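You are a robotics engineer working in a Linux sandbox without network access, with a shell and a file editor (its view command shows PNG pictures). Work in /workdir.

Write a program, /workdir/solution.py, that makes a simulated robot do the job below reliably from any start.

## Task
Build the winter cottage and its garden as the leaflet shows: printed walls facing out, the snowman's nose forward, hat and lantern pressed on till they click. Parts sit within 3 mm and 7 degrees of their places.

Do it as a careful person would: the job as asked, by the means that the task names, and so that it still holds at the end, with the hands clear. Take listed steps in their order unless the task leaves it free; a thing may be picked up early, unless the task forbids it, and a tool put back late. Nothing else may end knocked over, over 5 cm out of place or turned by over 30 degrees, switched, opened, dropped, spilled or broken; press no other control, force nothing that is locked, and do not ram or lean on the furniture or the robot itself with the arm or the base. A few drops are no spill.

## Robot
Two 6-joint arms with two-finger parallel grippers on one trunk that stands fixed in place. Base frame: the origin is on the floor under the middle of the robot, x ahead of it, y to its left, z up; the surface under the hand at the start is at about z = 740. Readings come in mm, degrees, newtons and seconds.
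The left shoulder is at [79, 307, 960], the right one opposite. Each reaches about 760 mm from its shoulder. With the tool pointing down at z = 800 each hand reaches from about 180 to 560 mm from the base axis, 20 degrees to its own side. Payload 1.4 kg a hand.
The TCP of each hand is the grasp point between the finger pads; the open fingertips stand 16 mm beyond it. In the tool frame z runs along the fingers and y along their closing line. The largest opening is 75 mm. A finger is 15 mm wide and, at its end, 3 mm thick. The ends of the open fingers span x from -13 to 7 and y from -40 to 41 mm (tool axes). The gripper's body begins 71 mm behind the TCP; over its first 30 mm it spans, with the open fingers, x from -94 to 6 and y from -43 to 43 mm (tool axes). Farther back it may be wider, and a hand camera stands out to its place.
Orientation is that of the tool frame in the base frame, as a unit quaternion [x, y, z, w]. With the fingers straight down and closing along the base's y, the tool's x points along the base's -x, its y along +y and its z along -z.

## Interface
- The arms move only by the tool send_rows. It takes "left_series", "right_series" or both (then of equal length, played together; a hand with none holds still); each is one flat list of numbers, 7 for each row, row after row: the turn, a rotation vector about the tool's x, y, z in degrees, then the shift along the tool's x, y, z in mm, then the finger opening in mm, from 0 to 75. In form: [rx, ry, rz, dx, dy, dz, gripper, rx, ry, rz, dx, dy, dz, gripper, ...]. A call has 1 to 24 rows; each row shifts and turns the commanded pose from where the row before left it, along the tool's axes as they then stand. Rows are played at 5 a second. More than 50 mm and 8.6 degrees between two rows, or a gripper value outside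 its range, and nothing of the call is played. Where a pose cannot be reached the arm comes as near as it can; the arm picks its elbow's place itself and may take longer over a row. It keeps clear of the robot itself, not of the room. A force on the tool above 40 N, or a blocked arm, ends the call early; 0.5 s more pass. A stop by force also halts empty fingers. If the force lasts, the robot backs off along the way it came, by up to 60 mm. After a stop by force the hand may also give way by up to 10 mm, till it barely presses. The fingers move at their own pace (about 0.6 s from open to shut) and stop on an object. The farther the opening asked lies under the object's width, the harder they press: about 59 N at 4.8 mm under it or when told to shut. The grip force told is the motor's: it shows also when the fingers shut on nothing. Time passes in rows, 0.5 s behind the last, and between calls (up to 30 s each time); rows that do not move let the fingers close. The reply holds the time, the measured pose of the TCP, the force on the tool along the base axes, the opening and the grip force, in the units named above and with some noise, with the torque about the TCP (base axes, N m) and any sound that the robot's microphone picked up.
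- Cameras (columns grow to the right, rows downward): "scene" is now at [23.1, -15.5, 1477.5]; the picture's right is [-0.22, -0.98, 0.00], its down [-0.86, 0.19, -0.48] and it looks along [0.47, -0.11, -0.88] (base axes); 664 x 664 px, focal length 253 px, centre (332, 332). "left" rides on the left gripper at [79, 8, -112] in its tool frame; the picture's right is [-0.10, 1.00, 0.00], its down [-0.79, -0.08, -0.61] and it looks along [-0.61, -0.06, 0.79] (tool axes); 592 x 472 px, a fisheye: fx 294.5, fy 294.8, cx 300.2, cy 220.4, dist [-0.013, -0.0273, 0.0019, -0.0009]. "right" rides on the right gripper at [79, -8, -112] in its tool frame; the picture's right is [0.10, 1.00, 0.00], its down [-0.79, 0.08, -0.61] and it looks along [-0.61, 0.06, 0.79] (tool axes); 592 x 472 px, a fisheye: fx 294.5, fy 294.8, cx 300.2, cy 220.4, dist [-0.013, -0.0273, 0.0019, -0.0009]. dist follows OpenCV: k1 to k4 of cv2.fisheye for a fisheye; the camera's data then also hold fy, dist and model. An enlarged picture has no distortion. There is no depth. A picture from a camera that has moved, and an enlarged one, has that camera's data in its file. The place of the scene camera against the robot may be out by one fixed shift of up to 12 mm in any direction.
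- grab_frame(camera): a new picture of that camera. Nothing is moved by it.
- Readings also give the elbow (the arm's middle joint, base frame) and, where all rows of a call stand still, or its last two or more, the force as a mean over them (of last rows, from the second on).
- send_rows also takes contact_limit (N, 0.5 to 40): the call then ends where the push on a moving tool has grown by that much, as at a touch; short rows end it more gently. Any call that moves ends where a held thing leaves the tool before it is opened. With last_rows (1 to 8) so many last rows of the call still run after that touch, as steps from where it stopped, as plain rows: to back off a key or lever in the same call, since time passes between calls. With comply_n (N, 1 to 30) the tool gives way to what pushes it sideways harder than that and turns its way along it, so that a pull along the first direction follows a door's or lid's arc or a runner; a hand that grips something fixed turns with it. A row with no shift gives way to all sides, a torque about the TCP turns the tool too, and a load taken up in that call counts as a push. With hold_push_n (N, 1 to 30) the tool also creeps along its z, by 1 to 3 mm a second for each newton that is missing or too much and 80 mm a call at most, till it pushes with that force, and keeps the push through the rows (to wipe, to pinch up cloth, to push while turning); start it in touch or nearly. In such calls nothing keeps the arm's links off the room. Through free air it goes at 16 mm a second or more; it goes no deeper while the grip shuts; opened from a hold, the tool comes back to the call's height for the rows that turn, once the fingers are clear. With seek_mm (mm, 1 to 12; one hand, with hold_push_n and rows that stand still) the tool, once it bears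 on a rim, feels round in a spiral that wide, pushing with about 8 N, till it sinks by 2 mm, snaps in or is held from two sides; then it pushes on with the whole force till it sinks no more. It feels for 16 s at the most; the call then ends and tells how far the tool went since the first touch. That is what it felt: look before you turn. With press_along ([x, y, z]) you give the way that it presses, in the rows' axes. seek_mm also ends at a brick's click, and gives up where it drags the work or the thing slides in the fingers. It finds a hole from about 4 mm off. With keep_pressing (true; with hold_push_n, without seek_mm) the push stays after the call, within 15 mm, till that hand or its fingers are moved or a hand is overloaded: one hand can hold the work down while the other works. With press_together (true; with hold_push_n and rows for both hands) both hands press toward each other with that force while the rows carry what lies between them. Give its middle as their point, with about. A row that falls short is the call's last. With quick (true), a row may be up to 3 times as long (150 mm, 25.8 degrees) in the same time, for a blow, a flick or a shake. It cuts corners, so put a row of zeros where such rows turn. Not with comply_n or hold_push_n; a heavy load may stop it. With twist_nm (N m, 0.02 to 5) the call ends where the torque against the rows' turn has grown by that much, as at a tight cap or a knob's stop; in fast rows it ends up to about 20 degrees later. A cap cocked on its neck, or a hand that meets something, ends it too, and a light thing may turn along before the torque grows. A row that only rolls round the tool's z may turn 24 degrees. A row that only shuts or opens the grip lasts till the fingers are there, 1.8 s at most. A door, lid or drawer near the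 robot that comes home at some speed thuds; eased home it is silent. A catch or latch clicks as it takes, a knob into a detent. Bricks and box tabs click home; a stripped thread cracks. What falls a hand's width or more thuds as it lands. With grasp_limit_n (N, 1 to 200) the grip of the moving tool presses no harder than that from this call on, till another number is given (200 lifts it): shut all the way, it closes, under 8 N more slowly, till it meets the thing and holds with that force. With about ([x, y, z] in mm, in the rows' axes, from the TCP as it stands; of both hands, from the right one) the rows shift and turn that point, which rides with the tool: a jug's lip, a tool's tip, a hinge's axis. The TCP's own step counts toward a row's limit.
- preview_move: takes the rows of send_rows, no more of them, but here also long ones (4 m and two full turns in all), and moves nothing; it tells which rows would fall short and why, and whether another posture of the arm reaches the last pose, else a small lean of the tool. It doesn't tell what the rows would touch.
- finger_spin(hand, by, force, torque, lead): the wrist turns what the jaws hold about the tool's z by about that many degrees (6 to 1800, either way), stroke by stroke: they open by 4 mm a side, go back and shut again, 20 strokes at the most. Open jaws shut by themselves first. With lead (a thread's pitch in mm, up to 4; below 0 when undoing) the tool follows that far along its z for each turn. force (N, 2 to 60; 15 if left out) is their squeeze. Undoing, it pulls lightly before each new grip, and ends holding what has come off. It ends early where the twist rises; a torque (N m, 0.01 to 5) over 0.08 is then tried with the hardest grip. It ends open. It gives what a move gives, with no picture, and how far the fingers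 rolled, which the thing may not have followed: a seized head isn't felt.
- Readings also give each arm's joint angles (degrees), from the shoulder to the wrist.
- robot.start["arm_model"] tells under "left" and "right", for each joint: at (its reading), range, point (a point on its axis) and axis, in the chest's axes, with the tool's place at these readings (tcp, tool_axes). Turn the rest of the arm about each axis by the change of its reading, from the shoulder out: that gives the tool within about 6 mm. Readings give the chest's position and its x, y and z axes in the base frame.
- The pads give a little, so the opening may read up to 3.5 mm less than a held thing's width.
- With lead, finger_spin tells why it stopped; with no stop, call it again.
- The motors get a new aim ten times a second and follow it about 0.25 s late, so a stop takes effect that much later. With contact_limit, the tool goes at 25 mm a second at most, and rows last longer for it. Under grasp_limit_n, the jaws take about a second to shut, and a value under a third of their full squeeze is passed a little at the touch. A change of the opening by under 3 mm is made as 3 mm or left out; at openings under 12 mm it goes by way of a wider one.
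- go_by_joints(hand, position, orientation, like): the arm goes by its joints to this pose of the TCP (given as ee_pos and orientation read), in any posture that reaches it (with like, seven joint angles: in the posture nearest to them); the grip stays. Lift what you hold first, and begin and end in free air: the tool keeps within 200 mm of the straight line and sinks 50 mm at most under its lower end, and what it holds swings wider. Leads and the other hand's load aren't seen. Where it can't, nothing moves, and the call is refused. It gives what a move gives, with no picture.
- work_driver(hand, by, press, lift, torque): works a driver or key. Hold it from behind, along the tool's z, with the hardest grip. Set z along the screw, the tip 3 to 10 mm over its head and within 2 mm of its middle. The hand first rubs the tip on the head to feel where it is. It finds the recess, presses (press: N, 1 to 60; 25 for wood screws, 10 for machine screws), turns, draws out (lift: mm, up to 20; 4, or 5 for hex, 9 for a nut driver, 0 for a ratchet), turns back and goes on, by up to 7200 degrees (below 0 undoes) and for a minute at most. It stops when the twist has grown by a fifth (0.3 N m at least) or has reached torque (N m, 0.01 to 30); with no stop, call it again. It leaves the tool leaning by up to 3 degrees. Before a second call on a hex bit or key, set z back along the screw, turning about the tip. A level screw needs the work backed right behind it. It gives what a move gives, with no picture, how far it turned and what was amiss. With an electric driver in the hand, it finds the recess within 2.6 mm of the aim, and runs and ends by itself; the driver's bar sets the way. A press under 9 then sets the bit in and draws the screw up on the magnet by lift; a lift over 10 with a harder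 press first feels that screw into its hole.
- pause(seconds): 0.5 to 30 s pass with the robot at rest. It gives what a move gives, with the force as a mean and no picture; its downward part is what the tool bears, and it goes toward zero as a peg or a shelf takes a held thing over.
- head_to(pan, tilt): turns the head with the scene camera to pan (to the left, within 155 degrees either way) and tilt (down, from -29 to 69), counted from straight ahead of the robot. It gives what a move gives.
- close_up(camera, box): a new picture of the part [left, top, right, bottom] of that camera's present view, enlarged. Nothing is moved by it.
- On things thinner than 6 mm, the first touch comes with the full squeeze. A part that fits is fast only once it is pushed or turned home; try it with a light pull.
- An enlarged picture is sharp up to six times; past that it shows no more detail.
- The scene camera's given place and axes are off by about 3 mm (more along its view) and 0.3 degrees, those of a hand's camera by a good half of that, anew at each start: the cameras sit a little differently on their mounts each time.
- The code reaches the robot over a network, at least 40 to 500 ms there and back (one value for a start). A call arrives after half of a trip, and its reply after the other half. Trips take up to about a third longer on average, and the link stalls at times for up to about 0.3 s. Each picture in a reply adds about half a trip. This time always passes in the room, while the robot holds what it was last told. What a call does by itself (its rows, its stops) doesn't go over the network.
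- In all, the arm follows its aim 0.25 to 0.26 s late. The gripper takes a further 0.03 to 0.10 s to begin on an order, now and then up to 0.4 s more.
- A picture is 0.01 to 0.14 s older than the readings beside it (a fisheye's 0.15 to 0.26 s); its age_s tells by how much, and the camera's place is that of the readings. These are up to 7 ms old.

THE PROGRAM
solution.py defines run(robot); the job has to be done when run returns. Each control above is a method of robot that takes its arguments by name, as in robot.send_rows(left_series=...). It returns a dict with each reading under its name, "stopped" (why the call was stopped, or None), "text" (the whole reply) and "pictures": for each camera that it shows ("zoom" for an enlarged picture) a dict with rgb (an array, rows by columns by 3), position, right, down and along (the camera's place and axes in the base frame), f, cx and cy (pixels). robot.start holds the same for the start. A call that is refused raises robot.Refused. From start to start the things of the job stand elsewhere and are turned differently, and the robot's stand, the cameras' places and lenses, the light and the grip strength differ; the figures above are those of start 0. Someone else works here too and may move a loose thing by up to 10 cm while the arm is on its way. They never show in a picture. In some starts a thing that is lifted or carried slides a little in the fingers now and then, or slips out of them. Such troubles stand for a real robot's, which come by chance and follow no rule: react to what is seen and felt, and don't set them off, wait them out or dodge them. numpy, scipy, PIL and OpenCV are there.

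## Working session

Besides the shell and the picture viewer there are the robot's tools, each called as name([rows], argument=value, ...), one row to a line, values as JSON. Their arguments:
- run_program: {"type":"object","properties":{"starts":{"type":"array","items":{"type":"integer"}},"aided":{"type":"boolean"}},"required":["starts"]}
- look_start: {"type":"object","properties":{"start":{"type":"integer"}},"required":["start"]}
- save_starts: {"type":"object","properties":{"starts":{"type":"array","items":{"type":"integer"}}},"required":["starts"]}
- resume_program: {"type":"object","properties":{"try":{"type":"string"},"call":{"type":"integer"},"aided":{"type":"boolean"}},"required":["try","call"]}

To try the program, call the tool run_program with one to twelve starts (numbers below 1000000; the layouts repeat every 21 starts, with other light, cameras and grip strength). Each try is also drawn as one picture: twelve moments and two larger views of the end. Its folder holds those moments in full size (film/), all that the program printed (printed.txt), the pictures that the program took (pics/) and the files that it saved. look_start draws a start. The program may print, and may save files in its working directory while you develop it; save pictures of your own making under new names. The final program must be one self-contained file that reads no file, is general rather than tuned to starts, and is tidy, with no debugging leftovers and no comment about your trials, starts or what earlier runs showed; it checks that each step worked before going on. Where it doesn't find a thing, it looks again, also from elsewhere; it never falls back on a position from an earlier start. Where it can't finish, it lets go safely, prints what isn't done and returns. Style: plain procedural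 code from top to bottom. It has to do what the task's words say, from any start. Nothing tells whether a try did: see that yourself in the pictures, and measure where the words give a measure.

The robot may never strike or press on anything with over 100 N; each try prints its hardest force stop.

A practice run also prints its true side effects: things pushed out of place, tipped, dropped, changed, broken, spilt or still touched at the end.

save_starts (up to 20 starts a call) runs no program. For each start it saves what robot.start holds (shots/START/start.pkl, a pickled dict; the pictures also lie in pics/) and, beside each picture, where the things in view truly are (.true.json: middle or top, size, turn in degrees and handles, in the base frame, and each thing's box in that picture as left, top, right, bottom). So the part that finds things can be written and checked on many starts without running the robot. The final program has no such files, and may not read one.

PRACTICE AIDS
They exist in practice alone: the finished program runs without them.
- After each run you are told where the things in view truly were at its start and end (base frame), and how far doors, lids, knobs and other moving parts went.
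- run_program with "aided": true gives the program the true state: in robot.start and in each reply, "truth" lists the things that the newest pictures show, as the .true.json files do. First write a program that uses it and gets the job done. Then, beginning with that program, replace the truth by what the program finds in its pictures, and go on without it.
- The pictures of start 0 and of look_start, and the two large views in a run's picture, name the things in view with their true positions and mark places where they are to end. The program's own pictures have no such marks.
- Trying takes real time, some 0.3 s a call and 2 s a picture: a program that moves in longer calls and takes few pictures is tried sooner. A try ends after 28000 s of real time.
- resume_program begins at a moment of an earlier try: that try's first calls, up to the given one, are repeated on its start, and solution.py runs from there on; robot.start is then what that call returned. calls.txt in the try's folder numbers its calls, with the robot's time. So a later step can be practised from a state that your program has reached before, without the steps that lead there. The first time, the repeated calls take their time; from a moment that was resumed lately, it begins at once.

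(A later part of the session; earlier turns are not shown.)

run_program(starts=[123,124,125,128,129,130,131,132,133,134,135,136])

```text
start 123: the program ran to its end; ended at 1622 s after 824 calls; force stops 0; side effects: none; picture: runs/038_start123/film.png
truly, at the start (base frame, mm): snowy garden base middle [454.0, -72.0, 749.0], turned -94.0 degrees; door gable middle [468.0, 275.0, 800.0], turned -91.0 degrees; window gable middle [508.0, 274.0, 800.0], turned -91.0 degrees; side wall middle [388.0, 277.0, 780.0], turned -91.0 degrees; side wall middle [428.0, 276.0, 780.0], turned -91.0 degrees; picket fence middle [386.0, 173.0, 767.0], turned -91.0 degrees; picket fence middle [426.0, 172.0, 767.0], turned -91.0 degrees; picket fence middle [466.0, 171.0, 767.0], turned -91.0 degrees; picket fence middle [506.0, 170.0, 767.0], turned -91.0 degrees; cottage roof middle [262.0, 119.0, 778.0], turned -87.0 degrees; battery tea light middle [309.0, 216.0, 758.0], turned 29.0 degrees; green paper tree middle [284.0, -229.0, 788.0], turned -148.0 degrees; teal paper tree middle [268.0, -310.0, 779.0], turned 178.0 degrees; gold paper tree middle [575.0, -327.0, 770.0], turned -95.0 degrees; snowman body middle [444.0, -455.0, 772.0], turned -169.0 degrees; snowman head middle [232.0, -391.0, 749.0], turned -77.0 degrees
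truly, at the end (base frame, mm): snowy garden base middle [454.0, -72.0, 749.0], turned -94.0 degrees; door gable middle [454.0, -72.0, 802.0], turned -94.0 degrees; window gable middle [523.0, -77.0, 802.0], turned 85.0 degrees; side wall middle [486.0, -113.0, 782.0], turned -4.0 degrees; side wall middle [491.0, -36.0, 782.0], turned 176.0 degrees; picket fence middle [412.0, -186.0, 769.0], turned 176.0 degrees; picket fence middle [429.0, 47.0, 769.0], turned -5.0 degrees; picket fence middle [373.0, -134.0, 769.0], turned -94.0 degrees; picket fence middle [383.0, 1.0, 769.0], turned -94.0 degrees; cottage roof middle [487.0, -75.0, 844.0], turned -94.0 degrees; green paper tree middle [517.0, 18.0, 796.0], turned -141.0 degrees; teal paper tree middle [503.0, -170.0, 787.0], turned 164.0 degrees; gold paper tree middle [444.0, 6.0, 778.0], turned -59.0 degrees; snowman body middle [416.0, -139.0, 780.0], turned -100.0 degrees; snowman head middle [413.0, -139.0, 797.0], turned -95.0 degrees; lamp post middle [419.0, -31.0, 783.0], turned -167.0 degrees
every part was seen in its place

start 124: the program ran to its end; ended at 1466 s after 749 calls; force stops 0; side effects: none; picture: runs/038_start124/film.png
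truly, at the start (base frame, mm): snowy garden base middle [418.0, -12.0, 749.0], turned -89.0 degrees; door gable middle [485.0, 322.0, 800.0], turned -92.0 degrees; window gable middle [525.0, 320.0, 800.0], turned -92.0 degrees; side wall middle [405.0, 325.0, 780.0], turned -92.0 degrees; side wall middle [445.0, 323.0, 780.0], turned -92.0 degrees; picket fence middle [401.0, 221.0, 767.0], turned -92.0 degrees; picket fence middle [441.0, 219.0, 767.0], turned -92.0 degrees; picket fence middle [481.0, 218.0, 767.0], turned -92.0 degrees; picket fence middle [521.0, 216.0, 767.0], turned -92.0 degrees; cottage roof middle [288.0, 293.0, 778.0], turned 122.0 degrees; battery tea light middle [269.0, 99.0, 758.0], turned 117.0 degrees; green paper tree middle [237.0, -231.0, 788.0], turned 170.0 degrees; teal paper tree middle [612.0, -196.0, 779.0], turned 80.0 degrees; gold paper tree middle [217.0, -119.0, 770.0], turned 28.0 degrees; snowman body middle [630.0, -318.0, 772.0], turned 118.0 degrees; snowman head middle [217.0, 46.0, 749.0], turned 2.0 degrees
truly, at the end (base frame, mm): snowy garden base middle [418.0, -12.0, 749.0], turned -89.0 degrees; door gable middle [418.0, -13.0, 802.0], turned -89.0 degrees; side wall middle [452.0, 27.0, 782.0], turned -179.0 degrees; picket fence middle [387.0, -130.0, 769.0], turned 2.0 degrees; picket fence middle [381.0, 104.0, 769.0], turned 1.0 degrees; picket fence middle [343.0, -82.0, 769.0], turned -89.0 degrees; picket fence middle [340.0, 54.0, 769.0], turned -88.0 degrees; cottage roof middle [453.0, -12.0, 844.0], turned 91.0 degrees; green paper tree middle [471.0, 84.0, 796.0], turned -167.0 degrees; teal paper tree middle [476.0, -105.0, 787.0], turned 153.0 degrees; gold paper tree middle [400.0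, 66.0, 778.0], turned 50.0 degrees; snowman body middle [385.0, -83.0, 780.0], turned 160.0 degrees; snowman head middle [217.0, 46.0, 749.0], turned 2.0 degrees; lamp post middle [379.0, 25.0, 783.0], turned -125.0 degrees; gate post middle [341.0, 9.0, 775.0], turned -89.0 degrees; gate post middle [342.0, -37.0, 775.0], turned 1.0 degrees
not done: snowman head, hat

start 125: the program ran to its end; ended at 1595 s after 796 calls; force stops 0; side effects: none; picture: runs/038_start125/film.png
truly, at the start (base frame, mm): snowy garden base middle [420.0, -60.0, 749.0], turned -90.0 degrees; door gable middle [495.0, 262.0, 800.0], turned -96.0 degrees; window gable middle [535.0, 258.0, 800.0], turned -96.0 degrees; side wall middle [415.0, 270.0, 780.0], turned -96.0 degrees; side wall middle [455.0, 266.0, 780.0], turned -96.0 degrees; picket fence middle [405.0, 167.0, 767.0], turned -96.0 degrees; picket fence middle [445.0, 163.0, 767.0], turned -96.0 degrees; picket fence middle [484.0, 159.0, 767.0], turned -96.0 degrees; picket fence middle [524.0, 155.0, 767.0], turned -96.0 degrees; cottage roof middle [286.0, 153.0, 778.0], turned -71.0 degrees; battery tea light middle [230.0, -107.0, 758.0], turned 119.0 degrees; green paper tree middle [232.0, -191.0, 788.0], turned -48.0 degrees; teal paper tree middle [544.0, -79.0, 779.0], turned 67.0 degrees; gold paper tree middle [581.0, -395.0, 770.0], turned 161.0 degrees; snowman body middle [525.0, -436.0, 772.0], turned 86.0 degrees; snowman head middle [295.0, -139.0, 749.0], turned 145.0 degrees
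truly, at the end (base frame, mm): snowy garden base middle [420.0, -60.0, 749.0], turned -90.0 degrees; door gable middle [420.0, -60.0, 802.0], turned -90.0 degrees; window gable middle [490.0, -60.0, 802.0], turned 90.0 degrees; side wall middle [455.0, -21.0, 782.0], turned -180.0 degrees; picket fence middle [386.0, -177.0, 769.0], turned -180.0 degrees; picket fence middle [386.0, 57.0, 769.0], turned 0.0 degrees; picket fence middle [344.0, -128.0, 769.0], turned -90.0 degrees; picket fence middle [344.0, 8.0, 769.0], turned -90.0 degrees; cottage roof middle [455.0, -60.0, 844.0], turned -90.0 degrees; green paper tree middle [476.0, 35.0, 796.0], turned -47.0 degrees; teal paper tree middle [476.0, -154.0, 787.0], turned 77.0 degrees; gold paper tree middle [403.0, 17.0, 778.0], turned -159.0 degrees; snowman body middle [386.0, -130.0, 780.0], turned 159.0 degrees; snowman head middle [383.0, -130.0, 797.0], turned -89.0 degrees; lamp post middle [382.0, -22.0, 783.0], turned 28.0 degrees; gate post middle [344.0, -37.0, 775.0], turned -90.0 degrees
every part was seen in its place

start 128: the program ran to its end; ended at 2246 s after 990 calls; force stops 0; side effects: none; picture: runs/038_start128/film.png
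truly, at the start (base frame, mm): snowy garden base middle [436.0, -49.0, 749.0], turned -95.0 degrees; door gable middle [456.0, 260.0, 800.0], turned -87.0 degrees; window gable middle [495.0, 262.0, 800.0], turned -87.0 degrees; side wall middle [376.0, 255.0, 780.0], turned -87.0 degrees; side wall middle [416.0, 258.0, 780.0], turned -87.0 degrees; picket fence middle [382.0, 151.0, 767.0], turned -87.0 degrees; picket fence middle [422.0, 154.0, 767.0], turned -87.0 degrees; picket fence middle [462.0, 156.0, 767.0], turned -87.0 degrees; picket fence middle [502.0, 159.0, 767.0], turned -87.0 degrees; cottage roof middle [259.0, 193.0, 778.0], turned -86.0 degrees; battery tea light middle [248.0, 28.0, 758.0], turned -26.0 degrees; green paper tree middle [291.0, -320.0, 788.0], turned -99.0 degrees; teal paper tree middle [304.0, -235.0, 779.0], turned -44.0 degrees; snowman body middle [309.0, -401.0, 772.0], turned -17.0 degrees; snowman head middle [280.0, -138.0, 749.0], turned 177.0 degrees; lamp post middle [508.0, -304.0, 780.0], turned -142.0 degrees
truly, at the end (base frame, mm): snowy garden base middle [436.0, -49.0, 749.0], turned -95.0 degrees; door gable middle [436.0, -49.0, 802.0], turned -95.0 degrees; side wall middle [474.0, -14.0, 782.0], turned 175.0 degrees; picket fence middle [391.0, -162.0, 769.0], turned 175.0 degrees; picket fence middle [413.0, 71.0, 769.0], turned -5.0 degrees; picket fence middle [354.0, -109.0, 769.0], turned -96.0 degrees; picket fence middle [366.0, 26.0, 769.0], turned -95.0 degrees; cottage roof middle [470.0, -52.0, 844.0], turned -95.0 degrees; green paper tree middle [501.0, 39.0, 796.0], turned -173.0 degrees; teal paper tree middle [482.0, -148.0, 787.0], turned -99.0 degrees; gold paper tree middle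 [428.0, 30.0, 778.0], turned -37.0 degrees; snowman body middle [395.0, -115.0, 780.0], turned 79.0 degrees; snowman head middle [392.0, -115.0, 797.0], turned -94.0 degrees; lamp post middle [401.0, -8.0, 783.0], turned 73.0 degrees; gate post middle [362.0, -19.0, 775.0], turned -95.0 degrees; gate post middle [358.0, -65.0, 775.0], turned -6.0 degrees
every part was seen in its place

start 129: the program ran to its end; ended at 1632 s after 848 calls; force stops 0; side effects: none; picture: runs/038_start129/film.png
truly, at the start (base frame, mm): snowy garden base middle [396.0, -67.0, 749.0], turned -97.0 degrees; door gable middle [463.0, 265.0, 800.0], turned -85.0 degrees; window gable middle [502.0, 268.0, 800.0], turned -85.0 degrees; side wall middle [383.0, 258.0, 780.0], turned -85.0 degrees; side wall middle [423.0, 261.0, 780.0], turned -85.0 degrees; picket fence middle [392.0, 154.0, 767.0], turned -85.0 degrees; picket fence middle [432.0, 158.0, 767.0], turned -85.0 degrees; picket fence middle [472.0, 161.0, 767.0], turned -85.0 degrees; picket fence middle [512.0, 165.0, 767.0], turned -85.0 degrees; cottage roof middle [251.0, 168.0, 778.0], turned -99.0 degrees; battery tea light middle [223.0, -159.0, 758.0], turned -81.0 degrees; green paper tree middle [654.0, -246.0, 788.0], turned -159.0 degrees; teal paper tree middle [597.0, -476.0, 779.0], turned 110.0 degrees; gold paper tree middle [388.0, -434.0, 770.0], turned 168.0 degrees; snowman body middle [582.0, -237.0, 772.0], turned 9.0 degrees; snowman head middle [238.0, 1.0, 749.0], turned -95.0 degrees
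truly, at the end (base frame, mm): snowy garden base middle [396.0, -67.0, 749.0], turned -97.0 degrees; door gable middle [396.0, -67.0, 802.0], turned -97.0 degrees; side wall middle [435.0, -33.0, 782.0], turned 173.0 degrees; picket fence middle [347.0, -178.0, 769.0], turned 173.0 degrees; picket fence middle [377.0, 54.0, 769.0], turned -7.0 degrees; picket fence middle [311.0, -124.0, 769.0], turned -98.0 degrees; picket fence middle [329.0, 11.0, 769.0], turned -97.0 degrees; cottage roof middle [430.0, -71.0, 844.0], turned -97.0 degrees; green paper tree middle [464.0, 20.0, 796.0], turned 174.0 degrees; teal paper tree middle [439.0, -168.0, 787.0], turned -168.0 degrees; gold paper tree middle [390.0, 13.0, 778.0], turned -99.0 degrees; snowman body middle [353.0, -131.0, 780.0], turned 31.0 degrees; snowman head middle [350.0, -131.0, 797.0], turned -97.0 degrees; lamp post middle [363.0, -24.0, 783.0], turned -144.0 degrees; gate post middle [323.0, -34.0, 775.0], turned -7.0 degrees; gate post middle [317.0, -80.0, 775.0], turned -7.0 degrees
every part was seen in its place

start 130: the program ran to its end; ended at 1600 s after 788 calls; force stops 1, the hardest at 40 N; side effects: none; picture: runs/038_start130/film.png
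truly, at the start (base frame, mm): snowy garden base middle [370.0, -60.0, 749.0], turned -90.0 degrees; door gable middle [455.0, 272.0, 800.0], turned -92.0 degrees; window gable middle [495.0, 271.0, 800.0], turned -92.0 degrees; side wall middle [376.0, 275.0, 780.0], turned -92.0 degrees; side wall middle [416.0, 273.0, 780.0], turned -92.0 degrees; picket fence middle [372.0, 171.0, 767.0], turned -92.0 degrees; picket fence middle [412.0, 169.0, 767.0], turned -92.0 degrees; picket fence middle [452.0, 168.0, 767.0], turned -92.0 degrees; picket fence middle [492.0, 167.0, 767.0], turned -92.0 degrees; cottage roof middle [232.0, 149.0, 778.0], turned -81.0 degrees; battery tea light middle [266.0, 292.0, 758.0], turned -69.0 degrees; green paper tree middle [236.0, -373.0, 788.0], turned -154.0 degrees; teal paper tree middle [501.0, -462.0, 779.0], turned 179.0 degrees; gold paper tree middle [532.0, -319.0, 770.0], turned -9.0 degrees; snowman body middle [508.0, -36.0, 772.0], turned -48.0 degrees; snowman head middle [228.0, -173.0, 749.0], turned 86.0 degrees
truly, at the end (base frame, mm): snowy garden base middle [370.0, -60.0, 749.0], turned -90.0 degrees; door gable middle [370.0, -60.0, 802.0], turned -90.0 degrees; side wall middle [405.0, -22.0, 782.0], turned -180.0 degrees; picket fence middle [336.0, -177.0, 769.0], turned 180.0 degrees; picket fence middle [336.0, 57.0, 769.0], turned 0.0 degrees; picket fence middle [294.0, -128.0, 769.0], turned -90.0 degrees; picket fence middle [294.0, 8.0, 769.0], turned -90.0 degrees; cottage roof middle [404.0, -60.0, 844.0], turned -90.0 degrees; green paper tree middle [425.0, 34.0, 796.0], turned 25.0 degrees; teal paper tree middle [426.0, -154.0, 787.0], turned -160.0 degrees; gold paper tree middle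 [353.0, 18.0, 778.0], turned 69.0 degrees; snowman body middle [336.0, -129.0, 780.0], turned -99.0 degrees; snowman head middle [333.0, -129.0, 797.0], turned -90.0 degrees; lamp post middle [332.0, -22.0, 783.0], turned -155.0 degrees; gate post middle [294.0, -37.0, 775.0], turned -1.0 degrees; gate post middle [294.0, -83.0, 775.0], turned 0.0 degrees
every part was seen in its place

start 131: the program ran to its end; ended at 1528 s after 811 calls; force stops 0; side effects: none; picture: runs/038_start131/film.png
truly, at the start (base frame, mm): snowy garden base middle [442.0, -62.0, 749.0], turned -92.0 degrees; door gable middle [530.0, 253.0, 800.0], turned -100.0 degrees; window gable middle [570.0, 246.0, 800.0], turned -100.0 degrees; side wall middle [452.0, 266.0, 780.0], turned -100.0 degrees; side wall middle [491.0, 260.0, 780.0], turned -100.0 degrees; picket fence middle [434.0, 164.0, 767.0], turned -100.0 degrees; picket fence middle [473.0, 157.0, 767.0], turned -100.0 degrees; picket fence middle [513.0, 150.0, 767.0], turned -100.0 degrees; picket fence middle [552.0, 144.0, 767.0], turned -100.0 degrees; cottage roof middle [332.0, 156.0, 778.0], turned -78.0 degrees; battery tea light middle [363.0, 258.0, 758.0], turned -21.0 degrees; green paper tree middle [553.0, -461.0, 788.0], turned 92.0 degrees; teal paper tree middle [550.0, -315.0, 784.0], turned -90.0 degrees; gold paper tree middle [624.0, -358.0, 770.0], turned -139.0 degrees; snowman body middle [360.0, -351.0, 755.0], turned -154.0 degrees; snowman head middle [300.0, 32.0, 749.0], turned -21.0 degrees
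truly, at the end (base frame, mm): snowy garden base middle [442.0, -62.0, 749.0], turned -92.0 degrees; door gable middle [442.0, -61.0, 802.0], turned -92.0 degrees; window gable middle [511.0, -63.0, 802.0], turned 88.0 degrees; side wall middle [477.0, -24.0, 782.0], turned 179.0 degrees; picket fence middle [405.0, -178.0, 769.0], turned 178.0 degrees; picket fence middle [411.0, 56.0, 769.0], turned -2.0 degrees; picket fence middle [364.0, -127.0, 769.0], turned -91.0 degrees; picket fence middle [367.0, 8.0, 769.0], turned -91.0 degrees; cottage roof middle [475.0, -62.0, 844.0], turned -92.0 degrees; green paper tree middle [499.0, 31.0, 796.0], turned 99.0 degrees; teal paper tree middle [494.0, -157.0, 787.0], turned -81.0 degrees; gold paper tree middle [428.0, 17.0, 778.0], turned -171.0 degrees; snowman body middle [406.0, -130.0, 780.0], turned -33.0 degrees; snowman head middle [402.0, -130.0, 797.0], turned -94.0 degrees; lamp post middle [405.0, -22.0, 783.0], turned -160.0 degrees; gate post middle [366.0, -36.0, 775.0], turned -91.0 degrees
every part was seen in its place

start 132: the program ran to its end; ended at 1835 s after 855 calls; force stops 0; side effects: none; picture: runs/038_start132/film.png
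truly, at the start (base frame, mm): snowy garden base middle [530.0, 119.0, 749.0], turned 3.0 degrees; door gable middle [579.0, 398.0, 800.0], turned -95.0 degrees; window gable middle [619.0, 395.0, 800.0], turned -95.0 degrees; side wall middle [499.0, 405.0, 780.0], turned -95.0 degrees; side wall middle [539.0, 402.0, 780.0], turned -95.0 degrees; picket fence middle [490.0, 301.0, 767.0], turned -95.0 degrees; picket fence middle [530.0, 298.0, 767.0], turned -95.0 degrees; picket fence middle [570.0, 295.0, 767.0], turned -95.0 degrees; picket fence middle [610.0, 291.0, 767.0], turned -95.0 degrees; cottage roof middle [360.0, 315.0, 778.0], turned -97.0 degrees; battery tea light middle [321.0, -50.0, 758.0], turned -132.0 degrees; green paper tree middle [627.0, -24.0, 788.0], turned 143.0 degrees; teal paper tree middle [565.0, -35.0, 779.0], turned -124.0 degrees; gold paper tree middle [393.0, -215.0, 770.0], turned 81.0 degrees; snowman body middle [337.0, 137.0, 772.0], turned 143.0 degrees; snowman head middle [408.0, -154.0, 749.0], turned -124.0 degrees
truly, at the end (base frame, mm): snowy garden base middle [491.0, 118.0, 749.0], turned 10.0 degrees; door gable middle [491.0, 119.0, 802.0], turned 10.0 degrees; side wall middle [447.0, 146.0, 782.0], turned -80.0 degrees; picket fence middle [612.0, 106.0, 769.0], turned 100.0 degrees; picket fence middle [382.0, 64.0, 769.0], turned 100.0 degrees; picket fence middle [571.0, 56.0, 769.0], turned 10.0 degrees; picket fence middle [437.0, 32.0, 769.0], turned -170.0 degrees; cottage roof middle [485.0, 153.0, 844.0], turned -170.0 degrees; green paper tree middle [389.0, 157.0, 796.0], turned -176.0 degrees; teal paper tree middle [574.0, 191.0, 787.0], turned 167.0 degrees; gold paper tree middle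 [417.0, 89.0, 778.0], turned 113.0 degrees; snowman body middle [566.0, 97.0, 780.0], turned 134.0 degrees; snowman head middle [566.0, 94.0, 797.0], turned 9.0 degrees; lamp post middle [461.0, 74.0, 783.0], turned -57.0 degrees; gate post middle [482.0, 40.0, 775.0], turned 10.0 degrees; gate post middle [527.0, 47.0, 775.0], turned -80.0 degrees
every part was seen in its place

start 133: the program ran to its end; ended at 2178 s after 1038 calls; force stops 0; side effects: none; picture: runs/038_start133/film.png
truly, at the start (base frame, mm): snowy garden base middle [368.0, -23.0, 749.0], turned -93.0 degrees; door gable middle [442.0, 301.0, 800.0], turned -98.0 degrees; window gable middle [482.0, 296.0, 800.0], turned -98.0 degrees; side wall middle [363.0, 312.0, 780.0], turned -98.0 degrees; side wall middle [403.0, 307.0, 780.0], turned -98.0 degrees; picket fence middle [349.0, 209.0, 767.0], turned -98.0 degrees; picket fence middle [388.0, 204.0, 767.0], turned -98.0 degrees; picket fence middle [428.0, 198.0, 767.0], turned -98.0 degrees; picket fence middle [467.0, 193.0, 767.0], turned -98.0 degrees; cottage roof middle [219.0, 223.0, 778.0], turned -64.0 degrees; battery tea light middle [190.0, 113.0, 758.0], turned -1.0 degrees; green paper tree middle [198.0, -282.0, 788.0], turned 138.0 degrees; teal paper tree middle [502.0, -103.0, 779.0], turned 121.0 degrees; gold paper tree middle [275.0, -295.0, 770.0], turned -4.0 degrees; snowman body middle [507.0, -432.0, 772.0], turned -106.0 degrees; snowman head middle [220.0, -223.0, 749.0], turned 74.0 degrees
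truly, at the end (base frame, mm): snowy garden base middle [368.0, -23.0, 749.0], turned -93.0 degrees; door gable middle [368.0, -23.0, 802.0], turned -93.0 degrees; window gable middle [440.0, -27.0, 802.0], turned 87.0 degrees; side wall middle [404.0, 13.0, 782.0], turned 177.0 degrees; picket fence middle [327.0, -138.0, 769.0], turned -4.0 degrees; picket fence middle [341.0, 96.0, 769.0], turned -3.0 degrees; picket fence middle [288.0, -87.0, 769.0], turned -93.0 degrees; picket fence middle [295.0, 49.0, 769.0], turned -93.0 degrees; cottage roof middle [401.0, -25.0, 845.0], turned -93.0 degrees; green paper tree middle [428.0, 67.0, 796.0], turned -6.0 degrees; teal paper tree middle [418.0, -120.0, 787.0], turned 109.0 degrees; gold paper tree middle [356.0, 55.0, 778.0], turned 132.0 degrees; snowman body middle [329.0, -91.0, 780.0], turned -38.0 degrees; snowman head middle [162.0, -274.0, 749.0], turned 76.0 degrees; lamp post middle [331.0, 17.0, 783.0], turned 60.0 degrees; gate post middle [293.0, 4.0, 775.0], turned -4.0 degrees
not done: snowman head, hat

start 134: the program ran to its end; ended at 2352 s after 1038 calls; force stops 0; side effects: none; picture: runs/038_start134/film.png
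truly, at the start (base frame, mm): snowy garden base middle [453.0, -69.0, 749.0], turned -98.0 degrees; door gable middle [502.0, 267.0, 800.0], turned -92.0 degrees; window gable middle [542.0, 265.0, 800.0], turned -92.0 degrees; side wall middle [422.0, 269.0, 780.0], turned -92.0 degrees; side wall middle [462.0, 268.0, 780.0], turned -92.0 degrees; picket fence middle [419.0, 165.0, 767.0], turned -92.0 degrees; picket fence middle [459.0, 164.0, 767.0], turned -92.0 degrees; picket fence middle [499.0, 163.0, 767.0], turned -92.0 degrees; picket fence middle [539.0, 161.0, 767.0], turned -92.0 degrees; cottage roof middle [269.0, 182.0, 778.0], turned -98.0 degrees; battery tea light middle [280.0, -51.0, 758.0], turned 91.0 degrees; green paper tree middle [500.0, -257.0, 793.0], turned -91.0 degrees; teal paper tree middle [280.0, -379.0, 779.0], turned 113.0 degrees; gold paper tree middle [604.0, -338.0, 770.0], turned -33.0 degrees; snowman body middle [561.0, -467.0, 772.0], turned -115.0 degrees; snowman head middle [241.0, -258.0, 749.0], turned -7.0 degrees
truly, at the end (base frame, mm): snowy garden base middle [432.0, -68.0, 749.0], turned -91.0 degrees; door gable middle [433.0, -68.0, 802.0], turned -91.0 degrees; window gable middle [502.0, -69.0, 802.0], turned 89.0 degrees; side wall middle [467.0, -107.0, 782.0], turned -1.0 degrees; side wall middle [468.0, -30.0, 782.0], turned 179.0 degrees; picket fence middle [396.0, -184.0, 769.0], turned -1.0 degrees; picket fence middle [401.0, 50.0, 769.0], turned -2.0 degrees; picket fence middle [355.0, -134.0, 769.0], turned -91.0 degrees; picket fence middle [358.0, 2.0, 769.0], turned -91.0 degrees; cottage roof middle [269.0, 182.0, 778.0], turned -98.0 degrees; battery tea light middle [280.0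, -51.0, 758.0], turned 91.0 degrees; green paper tree middle [491.0, 25.0, 796.0], turned -62.0 degrees; teal paper tree middle [487.0, -163.0, 787.0], turned 173.0 degrees; gold paper tree middle [418.0, 11.0, 778.0], turned -4.0 degrees; snowman body middle [397.0, -137.0, 780.0], turned -36.0 degrees; snowman head middle [394.0, -137.0, 797.0], turned -92.0 degrees
not done: tea light, roof

start 135: the program ran to its end; ended at 1871 s after 856 calls; force stops 0; side effects: none; picture: runs/038_start135/film.png
truly, at the start (base frame, mm): snowy garden base middle [490.0, -67.0, 749.0], turned -89.0 degrees; door gable middle [517.0, 263.0, 800.0], turned -87.0 degrees; window gable middle [557.0, 265.0, 800.0], turned -87.0 degrees; side wall middle [437.0, 258.0, 780.0], turned -87.0 degrees; side wall middle [477.0, 260.0, 780.0], turned -87.0 degrees; picket fence middle [443.0, 154.0, 767.0], turned -87.0 degrees; picket fence middle [483.0, 157.0, 767.0], turned -87.0 degrees; picket fence middle [523.0, 159.0, 767.0], turned -87.0 degrees; picket fence middle [563.0, 161.0, 767.0], turned -87.0 degrees; cottage roof middle [312.0, 247.0, 778.0], turned 22.0 degrees; battery tea light middle [313.0, 55.0, 758.0], turned 103.0 degrees; green paper tree middle [347.0, -266.0, 788.0], turned 134.0 degrees; teal paper tree middle [342.0, -185.0, 779.0], turned -93.0 degrees; gold paper tree middle [604.0, -296.0, 770.0], turned -110.0 degrees; snowman body middle [679.0, -373.0, 772.0], turned -16.0 degrees; snowman head middle [318.0, -42.0, 749.0], turned -162.0 degrees
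truly, at the end (base frame, mm): snowy garden base middle [447.0, -67.0, 749.0], turned -89.0 degrees; door gable middle [448.0, -67.0, 802.0], turned -90.0 degrees; window gable middle [517.0, -67.0, 802.0], turned 90.0 degrees; side wall middle [482.0, -29.0, 782.0], turned -179.0 degrees; picket fence middle [415.0, -185.0, 769.0], turned 1.0 degrees; picket fence middle [412.0, 49.0, 769.0], turned 1.0 degrees; picket fence middle [372.0, -137.0, 769.0], turned -89.0 degrees; picket fence middle [370.0, 0.0, 769.0], turned -90.0 degrees; cottage roof middle [483.0, -67.0, 845.0], turned 91.0 degrees; green paper tree middle [502.0, 27.0, 796.0], turned 115.0 degrees; teal paper tree middle [504.0, -160.0, 787.0], turned -93.0 degrees; gold paper tree middle [431.0, 11.0, 778.0], turned 171.0 degrees; snowman body middle [415.0, -138.0, 780.0], turned 14.0 degrees; snowman head middle [411.0, -138.0, 797.0], turned -91.0 degrees; lamp post middle [409.0, -29.0, 783.0], turned 63.0 degrees; gate post middle [371.0, -45.0, 775.0], turned -90.0 degrees
every part was seen in its place

start 136: the program ran to its end; ended at 1590 s after 786 calls; force stops 0; side effects: none; picture: runs/038_start136/film.png
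truly, at the start (base frame, mm): snowy garden base middle [370.0, -60.0, 749.0], turned -90.0 degrees; door gable middle [432.0, 263.0, 800.0], turned -92.0 degrees; window gable middle [472.0, 261.0, 800.0], turned -92.0 degrees; side wall middle [352.0, 266.0, 780.0], turned -92.0 degrees; side wall middle [392.0, 264.0, 780.0], turned -92.0 degrees; picket fence middle [348.0, 162.0, 767.0], turned -92.0 degrees; picket fence middle [388.0, 160.0, 767.0], turned -92.0 degrees; picket fence middle [428.0, 159.0, 767.0], turned -92.0 degrees; picket fence middle [468.0, 157.0, 767.0], turned -92.0 degrees; cottage roof middle [223.0, 216.0, 778.0], turned 3.0 degrees; battery tea light middle [218.0, 92.0, 758.0], turned -95.0 degrees; green paper tree middle [498.0, -92.0, 788.0], turned -55.0 degrees; teal paper tree middle [577.0, -372.0, 779.0], turned -124.0 degrees; gold paper tree middle [201.0, -234.0, 770.0], turned 105.0 degrees; snowman body middle [372.0, -461.0, 772.0], turned 102.0 degrees; snowman head middle [289.0, 115.0, 749.0], turned 142.0 degrees
truly, at the end (base frame, mm): snowy garden base middle [370.0, -60.0, 749.0], turned -90.0 degrees; door gable middle [371.0, -60.0, 802.0], turned -90.0 degrees; window gable middle [439.0, -60.0, 802.0], turned 90.0 degrees; side wall middle [405.0, -99.0, 782.0], turned 0.0 degrees; side wall middle [405.0, -21.0, 782.0], turned -180.0 degrees; picket fence middle [336.0, -177.0, 769.0], turned 180.0 degrees; picket fence middle [336.0, 57.0, 769.0], turned 0.0 degrees; picket fence middle [294.0, -128.0, 769.0], turned -90.0 degrees; picket fence middle [294.0, 8.0, 769.0], turned -90.0 degrees; cottage roof middle [223.0, 216.0, 778.0], turned 3.0 degrees; battery tea light middle [162.0, 138.0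, 758.0], turned -99.0 degrees; green paper tree middle [426.0, 34.0, 796.0], turned -84.0 degrees; teal paper tree middle [426.0, -154.0, 787.0], turned -153.0 degrees; gold paper tree middle [353.0, 18.0, 778.0], turned -155.0 degrees; snowman body middle [336.0, -130.0, 780.0], turned 42.0 degrees; snowman head middle [333.0, -129.0, 797.0], turned -90.0 degrees
not done: tea light, roof
```

```bash
cd /workdir; for s in 134 136; do echo == $s; grep -v "inch \|fit base\|steer\|dip to" runs/038_start$s/log.txt | awk '/CHECKPOINT tea light/{f=1} /CHECKPOINT door gable/{f=0} f' | cut -c1-170 | head -60;  grep "tea light" runs/038_start$s/log.txt | head -4 | cut -c1-170; grep "front" runs/038_start$s/log.txt; done
```

```text
== 134
[138 400s] CHECKPOINT tea light cpu 124 MB 226
[138 400s] plan tea light left None 27.5 [-34.  33. 131. -26.  72. -39.]
[140 434s] fit rack               share 0.88 n 862 surprise 0.6 d [-0.7  0.4  0.4] [-0.   0.   0.2]
[141 434s] fit tea light          share 0.35 n 176 col 0.36 surprise 1.9 d [ 5.4 -1.   0.2] [ 0.1  0.  -0.7] sd [0.48 0.07 0.22]
[141 434s] fit tea light          share 0.36 n 175 col 0.41 surprise 1.9 d [2.3 4.3 0.1] [0.  0.  6.2] sd [0.47 0.08 0.22]
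[141 434s] other tea light 0.26 against 0.23 [216. 226. 137.]
[142 441s] ASTRAY left wanted [-31.8  31.4 133.3 -30.3  78.7 -33.8] off [ 0.1 -0.8  0.2 -2.  -0.2 -0.1] 12.7
[144 444s] ASTRAY left wanted [-31.7  31.5 133.3 -30.3  78.6 -33.8] off [-0.1 -0.3 -0.5 -1.2  0.2 -0.1] 11.6
[145 445s] MISSED tea light
[146 448s] plan tea light left None 30.8 [-39.  52.  82.  45.  54. -65.]
[149 460s] fit tea light          share 0.42 n 122 col 0.38 surprise 2.7 d [ 3.8 -1.   0.5] [-0.  -0.  14.1] sd [0.39 0.28 0.33]
[149 460s] fit tea light          share 0.36 n 156 col 0.25 surprise 3.1 d [4.9 0.8 0.3] [-0.  -0.2 15.7] sd [0.44 0.32 0.36]
[149 460s] other tea light 0.29 against 0.23 [1108. 1111.  137.]
[150 466s] ASTRAY left wanted [-41.1  44.8  95.   29.4  57.4 -51.5] off [-0.1 -0.8 -0.1  0.5 -0.  -0.1] 6.3
[156 478s] gripped tea light 0.0 34.3
[157 479s] MISSED tea light
[158 482s] plan tea light left None 32.9 [-23.  40. 105.  12. 108. -10.]
[161 495s] fit tea light          share 0.58 n 146 col 0.53 surprise 2.8 d [6.  4.7 1.2] [ 0.1 -0.5  0.4] sd [0.42 0.27 0.38]
[161 495s] fit tea light          share 0.59 n 150 col 0.55 surprise 3.3 d [8.  4.7 1.4] [ 0.1 -0.5  0.4] sd [0.44 0.29 0.4 ]
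[166 508s] gripped tea light 0.0 1.0
[167 510s] MISSED tea light
[168 512s] ASTRAY left wanted [-23.   34.9 103.9  16.4 111.1  -9.3] off [ 0.   1.1  0.4 -0.2  0.1  0. ] 10.6
[170 516s] plan tea light left None 35.5 [-27.  39. 139. -57.  97. -20.]
[172 528s] fit rack               share 0.77 n 159 surprise 0.7 d [-0.4 -0.6  0.2] [ 0.  -0.  -0.3]
[173 528s] fit tea light          share 0.34 n 173 col 0.27 surprise 1.6 d [ 2.9 -3.9  0. ] [ 0.  -0.  -0.8] sd [0.48 0.18 0.12]
[173 528s] fit tea light          share 0.34 n 173 col 0.16 surprise 1.2 d [1.5 2.  0.4] [ 0.1  0.  -4.3] sd [0.47 0.18 0.12]
[173 528s] other tea light 0.27 against 0.15 [246. 257. 137.]
[184 538s] search tea light None 0.24 [551.92 525.66 740.  ] None
[186 548s] fit rack               share 0.87 n 103 surprise 1.0 d [0.6 2.  0.3] [ 0.1 -0.1  0.3]
[187 548s] fit tea light          share 0.28 n 175 col 0.33 surprise 1.0 d [ 3.2 -0.5  0.1] [ 0. -0. -0.] sd [0.42 0.2  0.41]
[187 548s] fit tea light          share 0.31 n 176 col 0.43 surprise 1.9 d [ 3. -5. -0.] [ 0.  0. -0.] sd [0.42 0.15 0.4 ]
[187 548s] other tea light 0.37 against 0.22 [127. 128. 135.]
[190 560s] fit rack               share 0.92 n 419 surprise 0.6 d [-0.5  1.   0.4] [0.1 0.  0.1]
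[191 560s] fit tea light          share 0.14 n 161 col 0.02 surprise 1.9 d [ 4.3 -4.  -0. ] [-0.  -0.   0.6] sd [0.15 0.31 0.26]
[191 560s] fit tea light          share 0.18 n 159 col 0.31 surprise 0.9 d [ 2.2 -0.1  0. ] [ 0.  -0.   2.8] sd [0.13 0.31 0.26]
[191 560s] other tea light 0.31 against 0.11 [141. 159.  61.]
[194 569s] search tea light [436.96 534.6  740.  ] 0.33 [538.26 514.21 765.97] None
[197 577s] fit tea light          share 0.39 n 169 col 0.31 surprise 1.3 d [-2.4 -2.  -0.7] [-0.1 -0.   3.3] sd [0.48 0.27 0.27]
[197 577s] fit tea light          share 0.34 n 175 col 0.24 surprise 2.0 d [5.4 0.5 1.1] [ 0.1 -0.1  4.8] sd [0.59 0.34 0.31]
[197 577s] other tea light 0.28 against 0.18 [ 55.  43. 136.]
[200 585s] fit tea light          share 0.28 n 176 col 0.18 surprise 1.0 d [-0.8  2.8  0.3] [ 0. -0.  0.] sd [0.08 0.43 0.42]
[200 585s] fit tea light          share 0.26 n 176 col 0.05 surprise 1.8 d [-2.1  5.   0.3] [ 0. -0.  0.] sd [0.11 0.42 0.42]
[200 585s] other tea light 0.30 against 0.08 [ 48.  53. 136.]
[204 597s] fit tea light          share 0.35 n 161 col 0.24 surprise 1.3 d [3.6 1.5 0.1] [ 0.  -0.  -2.9] sd [0.35 0.29 0.4 ]
[204 597s] fit tea light          share 0.30 n 161 col 0.26 surprise 1.6 d [-1.8 -1.2  0.1] [-0.  -0.  -8.8] sd [0.34 0.31 0.4 ]
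[204 597s] other tea light 0.70 against 0.13 [613. 624. 135.]
[207 608s] fit rack               share 0.95 n 143 surprise 0.4 d [ 0.8 -0.3  0.3] [-0.  -0.1 -0. ]
[207 608s] search tea light [380.   587.38 740.  ] 0.25 [460.66 545.28 740.  ] None
[210 618s] fit rack               share 0.90 n 797 surprise 0.3 d [ 0.  -0.3 -0. ] [ 0.  0. -0.]
[211 618s] fit tea light          share 0.31 n 178 col 0.38 surprise 3.5 d [-7.5  7.8 -0. ] [-0.  0.  0.] sd [0.25 0.08 0.36]
[211 618s] fit tea light          share 0.28 n 179 col 0.23 surprise 0.4 d [ 1.2 -0.1 -0. ] [-0.1 -0.  -0. ] sd [0.29 0.08 0.38]
[211 618s] other tea light 0.35 against 0.20 [ 61.  45. 136.]
[215 631s] fit tea light          share 0.35 n 120 col 0.24 surprise 1.3 d [2.5 1.1 0.5] [ 0.1 -0.1 -5.5] sd [0.48 0.8  0.45]
[215 631s] fit tea light          share 0.36 n 120 col 0.32 surprise 0.9 d [-1.  -0.3 -0.4] [-0.   0.  -4.7] sd [0.35 0.61 0.34]
[215 631s] other tea light 0.28 against 0.18 [16. 14.  7.]
[218 638s] fit tea light          share 0.40 n 147 col 0.01 surprise 2.3 d [-6.6  1.5 -0. ] [-0.  -0.  -4.8] sd [0.08 0.14 0.46]
[218 638s] fit tea light          share 0.38 n 147 col 0.56 surprise 1.1 d [-0.   3.   0.3] [ 0.  -0.1 -2.1] sd [0.1  0.14 0.47]
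[218 638s] other tea light 0.27 against 0.33 [ 85. 113. 136.]
[218 638s] plan tea light left None 41.7 [-19.  51.  83.  29. 106. -14.]
[220 653s] fit rack               share 0.76 n 103 surprise 0.3 d [0.5 0.3 0. ] [ 0. -0.  0.]
[14 12s] survey tea light 0.23 None [546. 522. 740.]
[48 118s] fit tea light          share 0.33 n 175 col 0.32 surprise 0.3 d [0.4 0.  0.2] [ 0.1  0.  -0. ] sd [0.53 0.25 0.36]
[48 118s] fit tea light          share 0.31 n 177 col 0.36 surprise 3.4 d [ 9.3 -1.8  1.3] [ 0.2 -0.  -0.1] sd [0.53 0.22 0.36]
[48 118s] other tea light 0.28 against 0.19 [115. 124. 137.]
[44 108s] front 200.0 band [-503.  341.] [array([10.,  6.,  1.]), array([5., 4., 2.])]
== 136
[116 271s] CHECKPOINT tea light cpu 45 MB 221
[116 271s] plan tea light left goal 1.7 [ 51.  35. 115.  40.  88.  11.]
[120 309s] fit rack               share 0.83 n 1412 surprise 0.6 d [-0.4 -1.1  0.1] [-0.  -0.1  0.1]
[121 309s] fit tea light          share 0.14 n 165 col 0.16 surprise 0.2 d [ 0.6 -0.   0. ] [ 0. -0.  0.] sd [0.11 0.13 0.39]
[121 309s] fit tea light          share 0.15 n 165 col 0.13 surprise 0.1 d [-0.1  0.   0. ] [-0.  0. -0.] sd [0.13 0.12 0.39]
[121 309s] other tea light 0.17 against 0.05 [ 73.  80. 135.]
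[132 320s] search tea light None 0.22 [384.29 561.64 765.61] None
[135 330s] fit rack               share 0.69 n 1412 surprise 0.6 d [0.3 1.2 0.6] [ 0.1 -0.   0.3]
[136 330s] fit tea light          share 0.29 n 152 col 0.42 surprise 1.4 d [-4.2 -1.3 -0.3] [-0.1  0.   0.3] sd [0.29 0.2  0.51]
[136 330s] fit tea light          share 0.20 n 157 col 0.08 surprise 2.6 d [ 0.5 -3.7 -0. ] [ 0.   0.  13.6] sd [0.36 0.22 0.64]
[136 330s] other tea light 0.33 against 0.21 [14. 35. 71.]
[140 341s] fit tea light          share 0.20 n 167 col 0.42 surprise 0.7 d [-1.5  1.7  0. ] [ 0.   0.  -1.1] sd [0.1  0.32 0.57]
[140 341s] fit tea light          share 0.23 n 169 col 0.51 surprise 1.5 d [ 2.6 -2.3 -0.3] [-0.1  0.  -6.2] sd [0.1  0.37 0.6 ]
[140 341s] other tea light 0.32 against 0.22 [24.  1. 86.]
[143 351s] fit rack               share 0.79 n 304 surprise 0.8 d [1.5 0.4 1.1] [ 0.2 -0.2 -0.1]
[144 351s] fit tea light          share 0.27 n 149 col 0.33 surprise 2.3 d [5.9 0.9 0.9] [ 0.2 -0.1 -4. ] sd [0.59 0.31 0.37]
[144 351s] fit tea light          share 0.22 n 148 col 0.41 surprise 2.9 d [ 7.7 -2.2  0.7] [ 0.1 -0.   4.4] sd [0.69 0.39 0.43]
[144 351s] other tea light 0.23 against 0.17 [223. 219. 134.]
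[148 368s] fit rack               share 0.79 n 1452 surprise 1.1 d [-2.3  1.6  0.8] [0.2 0.  0. ]
[148 368s] search tea light [213.54  87.23 740.  ] 0.14 [573.88 318.2  765.83] None
[150 373s] fit rack               share 0.85 n 1469 surprise 0.9 d [-2.   0.3 -0.2] [0.  0.1 0.4]
[150 373s] search tea light [200.    74.96 740.  ] 0.81 [156.87 134.11 739.96] None
[152 379s] fit rack               share 0.78 n 642 surprise 0.6 d [ 0.3 -0.6  0.5] [ 0.1  0.  -0.2]
[153 379s] fit tea light          share 0.73 n 176 col 0.66 surprise 0.9 d [ 1.  -0.8 -0.2] [-0.1 -0.2  0. ] sd [0.29 0.29 0.23]
[153 379s] fit tea light          share 0.76 n 176 col 0.66 surprise 0.8 d [-0.3  0.5 -0.1] [-0.1 -0.2  0. ] sd [0.29 0.29 0.23]
[153 379s] NO PLAN tea light
[153 379s] RESULT tea light False
[15 15s] survey tea light 0.52 None [214.  87. 740.]
[116 271s] CHECKPOINT tea light cpu 45 MB 221
[116 271s] plan tea light left goal 1.7 [ 51.  35. 115.  40.  88.  11.]
[121 309s] fit tea light          share 0.14 n 165 col 0.16 surprise 0.2 d [ 0.6 -0.   0. ] [ 0. -0.  0.] sd [0.11 0.13 0.39]
[46 114s] front 190.0 band [-505.  329.] [array([13., -5.,  1.]), array([-2., -7.,  1.])]
```

```bash
cd /workdir; for s in 124 133; do echo == $s; grep -v "inch \|fit base\|steer\|dip to" runs/038_start$s/log.txt | awk '/CHECKPOINT snowman head/{f=1} /CHECKPOINT hat/{f=0} f' | cut -c1-170 | head -50;  grep "snowman head" runs/038_start$s/log.txt | head -4 | cut -c1-170; grep "front" runs/038_start$s/log.txt; done
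```

```text
== 124
[527 1046s] CHECKPOINT snowman head cpu 125 MB 234
[527 1046s] NO PLAN snowman head
[527 1046s] RESULT snowman head False
[15 13s] survey snowman head 0.27 None [543. 561. 740.]
[49 115s] fit snowman head       share 0.30 n 131 col 0.39 surprise 0.8 d [-0.9 -2.2 -0.1] [ 0.  -0.  -0.7] sd [1.02 0.14 0.62]
[49 115s] fit snowman head       share 0.30 n 133 col 0.39 surprise 1.2 d [ 0.5 -3.5 -0. ] [ 0.  -0.  -0.9] sd [0.98 0.12 0.6 ]
[49 115s] fit snowman head       share 0.22 n 152 col 0.42 surprise 1.0 d [2.8 0.  0.3] [ 0.1 -0.   1.6] sd [0.95 0.12 0.59]
[44 100s] front 205.0 band [-413.  395.] [array([-8., -1.,  4.]), array([17.,  1.,  1.])]
== 133
[736 1574s] CHECKPOINT snowman head cpu 287 MB 245
[736 1574s] plan snowman head right goal 11.6 [  4.  27. 139.  30.  77.  39.]
[741 1584s] fit snowman head       share 0.27 n 148 col 0.24 surprise 0.1 d [ 0.2 -0.1  0. ] [-0.  -0.   0.3] sd [0.1  0.07 0.37]
[741 1584s] fit snowman head       share 0.37 n 148 col 0.17 surprise 0.5 d [ 1.4 -0.2 -0. ] [ 0.  -0.   0.2] sd [0.1  0.07 0.36]
[741 1584s] nose 0.18 median 0.16 turn 342
[741 1584s] other snowman head 0.34 against 0.11 [403. 404.  66.]
[752 1594s] search snowman head None 0.2 [483.38 559.06 740.03] None
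[755 1604s] fit rack               share 0.90 n 119 surprise 0.7 d [-0.4  0.8 -0.4] [-0.1  0.  -0.2]
[756 1604s] fit snowman head       share 0.35 n 142 col 0.51 surprise 1.9 d [ 4.  -0.7  0.2] [ 0.  -0.   7.7] sd [0.58 0.1  0.5 ]
[756 1604s] fit snowman head       share 0.37 n 141 col 0.50 surprise 1.6 d [-0.1 -3.4 -0.1] [-0.  -0.   7.2] sd [0.54 0.09 0.47]
[756 1604s] nose 0.19 median 0.06 turn 174
[756 1604s] other snowman head 0.39 against 0.29 [29. 26. 87.]
[760 1615s] fit snowman head       share 0.31 n 138 col 0.33 surprise 0.4 d [-0.7  0.1 -0. ] [ 0.   0.  -1.7] sd [0.18 0.42 0.73]
[760 1615s] fit snowman head       share 0.29 n 139 col 0.50 surprise 1.7 d [-2.2  4.6  0.3] [ 0.  -0.  -1.3] sd [0.19 0.45 0.78]
[760 1615s] nose 0.37 median 0.05 turn 342
[760 1615s] fit snowman head       share 0.30 n 137 col 0.51 surprise 0.5 d [-0.5 -0.2 -0.1] [-0.  -0.  -2.6] sd [0.18 0.43 0.75]
[760 1615s] other snowman head 0.34 against 0.26 [50. 55. 91.]
[764 1625s] fit snowman head       share 0.30 n 147 col 0.38 surprise 2.5 d [-7.6  2.  -0.3] [-0.   0.1 -0.3] sd [0.34 0.96 0.5 ]
[764 1625s] fit snowman head       share 0.29 n 148 col 0.33 surprise 1.4 d [ 2.2 -1.3  0.1] [ 0.  -0.  -6.5] sd [0.4  0.92 0.48]
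[764 1625s] nose 0.40 median 0.04 turn 285
[764 1625s] fit snowman head       share 0.25 n 131 col 0.42 surprise 0.2 d [-0.1  0.1  0.1] [ 0.  -0.   0.9] sd [0.37 0.97 0.52]
[764 1625s] other snowman head 0.56 against 0.19 [ 59.  64. 125.]
[768 1636s] fit snowman head       share 0.24 n 115 col 0.61 surprise 1.3 d [-0.7  3.6  0.6] [ 0.1 -0.1 -0.4] sd [0.17 0.96 0.51]
[768 1636s] fit snowman head       share 0.33 n 112 col 0.54 surprise 1.0 d [-2.7  1.3  0. ] [0.  0.  0.4] sd [0.14 1.03 0.53]
[768 1636s] nose 0.40 median 0.04 turn 291
[768 1636s] fit snowman head       share 0.31 n 132 col 0.55 surprise 0.8 d [0.8 1.6 0.2] [ 0.   0.  -3.1] sd [0.13 0.99 0.51]
[768 1636s] other snowman head 0.56 against 0.28 [ 46.  33. 136.]
[772 1650s] fit snowman head       share 0.26 n 143 col 0.25 surprise 1.3 d [-3.5 -0.8 -0.6] [-0.   0.1  1.9] sd [0.84 0.58 0.58]
[772 1650s] fit snowman head       share 0.25 n 142 col 0.21 surprise 1.0 d [-0.4 -1.8  0.1] [-0.  -0.   5.1] sd [0.84 0.64 0.61]
[772 1650s] other snowman head 0.61 against 0.12 [936. 938. 155.]
[777 1668s] search snowman head [ 216.04 -223.65  740.  ] 0.2 [ 577.01 -179.02  739.99] None
[780 1679s] fit holder             share 0.95 n 116 surprise 0.4 d [0.5 0.1 0.8] [ 0.  -0.1  0. ]
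[781 1679s] fit snowman head       share 0.36 n 39 col 0.00 surprise 1.8 d [4.7 1.5 0.2] [ 0.  -0.  -3.6] sd [0.76 0.27 0.44]
[781 1679s] fit snowman head       share 0.30 n 36 col 0.28 surprise 1.6 d [4.2 1.6 0.2] [ 0.  -0.  -2.4] sd [0.78 0.32 0.44]
[781 1679s] nose 0.06 median 0.05 turn 195
[781 1679s] other snowman head 0.28 against 0.14 [390. 395. 171.]
[786 1699s] fit holder             share 0.84 n 423 surprise 0.8 d [-1.   0.   0.4] [-0.  -0.1  0. ]
[786 1699s] search snowman head [ 217.5  -230.18  740.  ] 0.72 [ 155.31 -273.26  739.81] None
[790 1716s] fit holder             share 0.88 n 335 surprise 0.6 d [ 1.1 -0.1 -0.2] [-0.  -0.1 -0.2]
[791 1716s] fit snowman head       share 0.67 n 44 col 0.69 surprise 1.0 d [ 2.7 -1.2 -0. ] [-0.  -0.  -2.2] sd [0.24 0.1  0.49]
[791 1716s] fit snowman head       share 0.67 n 44 col 0.69 surprise 0.5 d [-1.  -0.4  0. ] [-0.  -0.  -1.9] sd [0.25 0.1  0.49]
[791 1716s] nose 0.85 median 0.22 turn 99
[791 1716s] fit snowman head       share 0.81 n 91 col 0.66 surprise 0.1 d [-0. -0. -0.] [-0.   0.  -0.4] sd [0.2  0.07 0.49]
[791 1716s] NO PLAN snowman head
[791 1716s] RESULT snowman head False
[15 15s] survey snowman head 0.2 None [483. 554. 751.]
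[105 238s] search snowman head None 0.21 [483.5  558.29 740.02] None
[109 248s] fit snowman head       share 0.38 n 141 col 0.48 surprise 1.5 d [ 1.8 -0.9  0.1] [-0.  -0.   7.8] sd [0.63 0.1  0.54]
[109 248s] fit snowman head       share 0.39 n 141 col 0.47 surprise 1.7 d [-0.9 -2.6 -0.2] [-0.1  0.   8.4] sd [0.64 0.1  0.55]
[44 108s] front 207.5 band [-470.  383.] [array([13.,  1.,  1.]), array([-3., -0.,  1.])]
```

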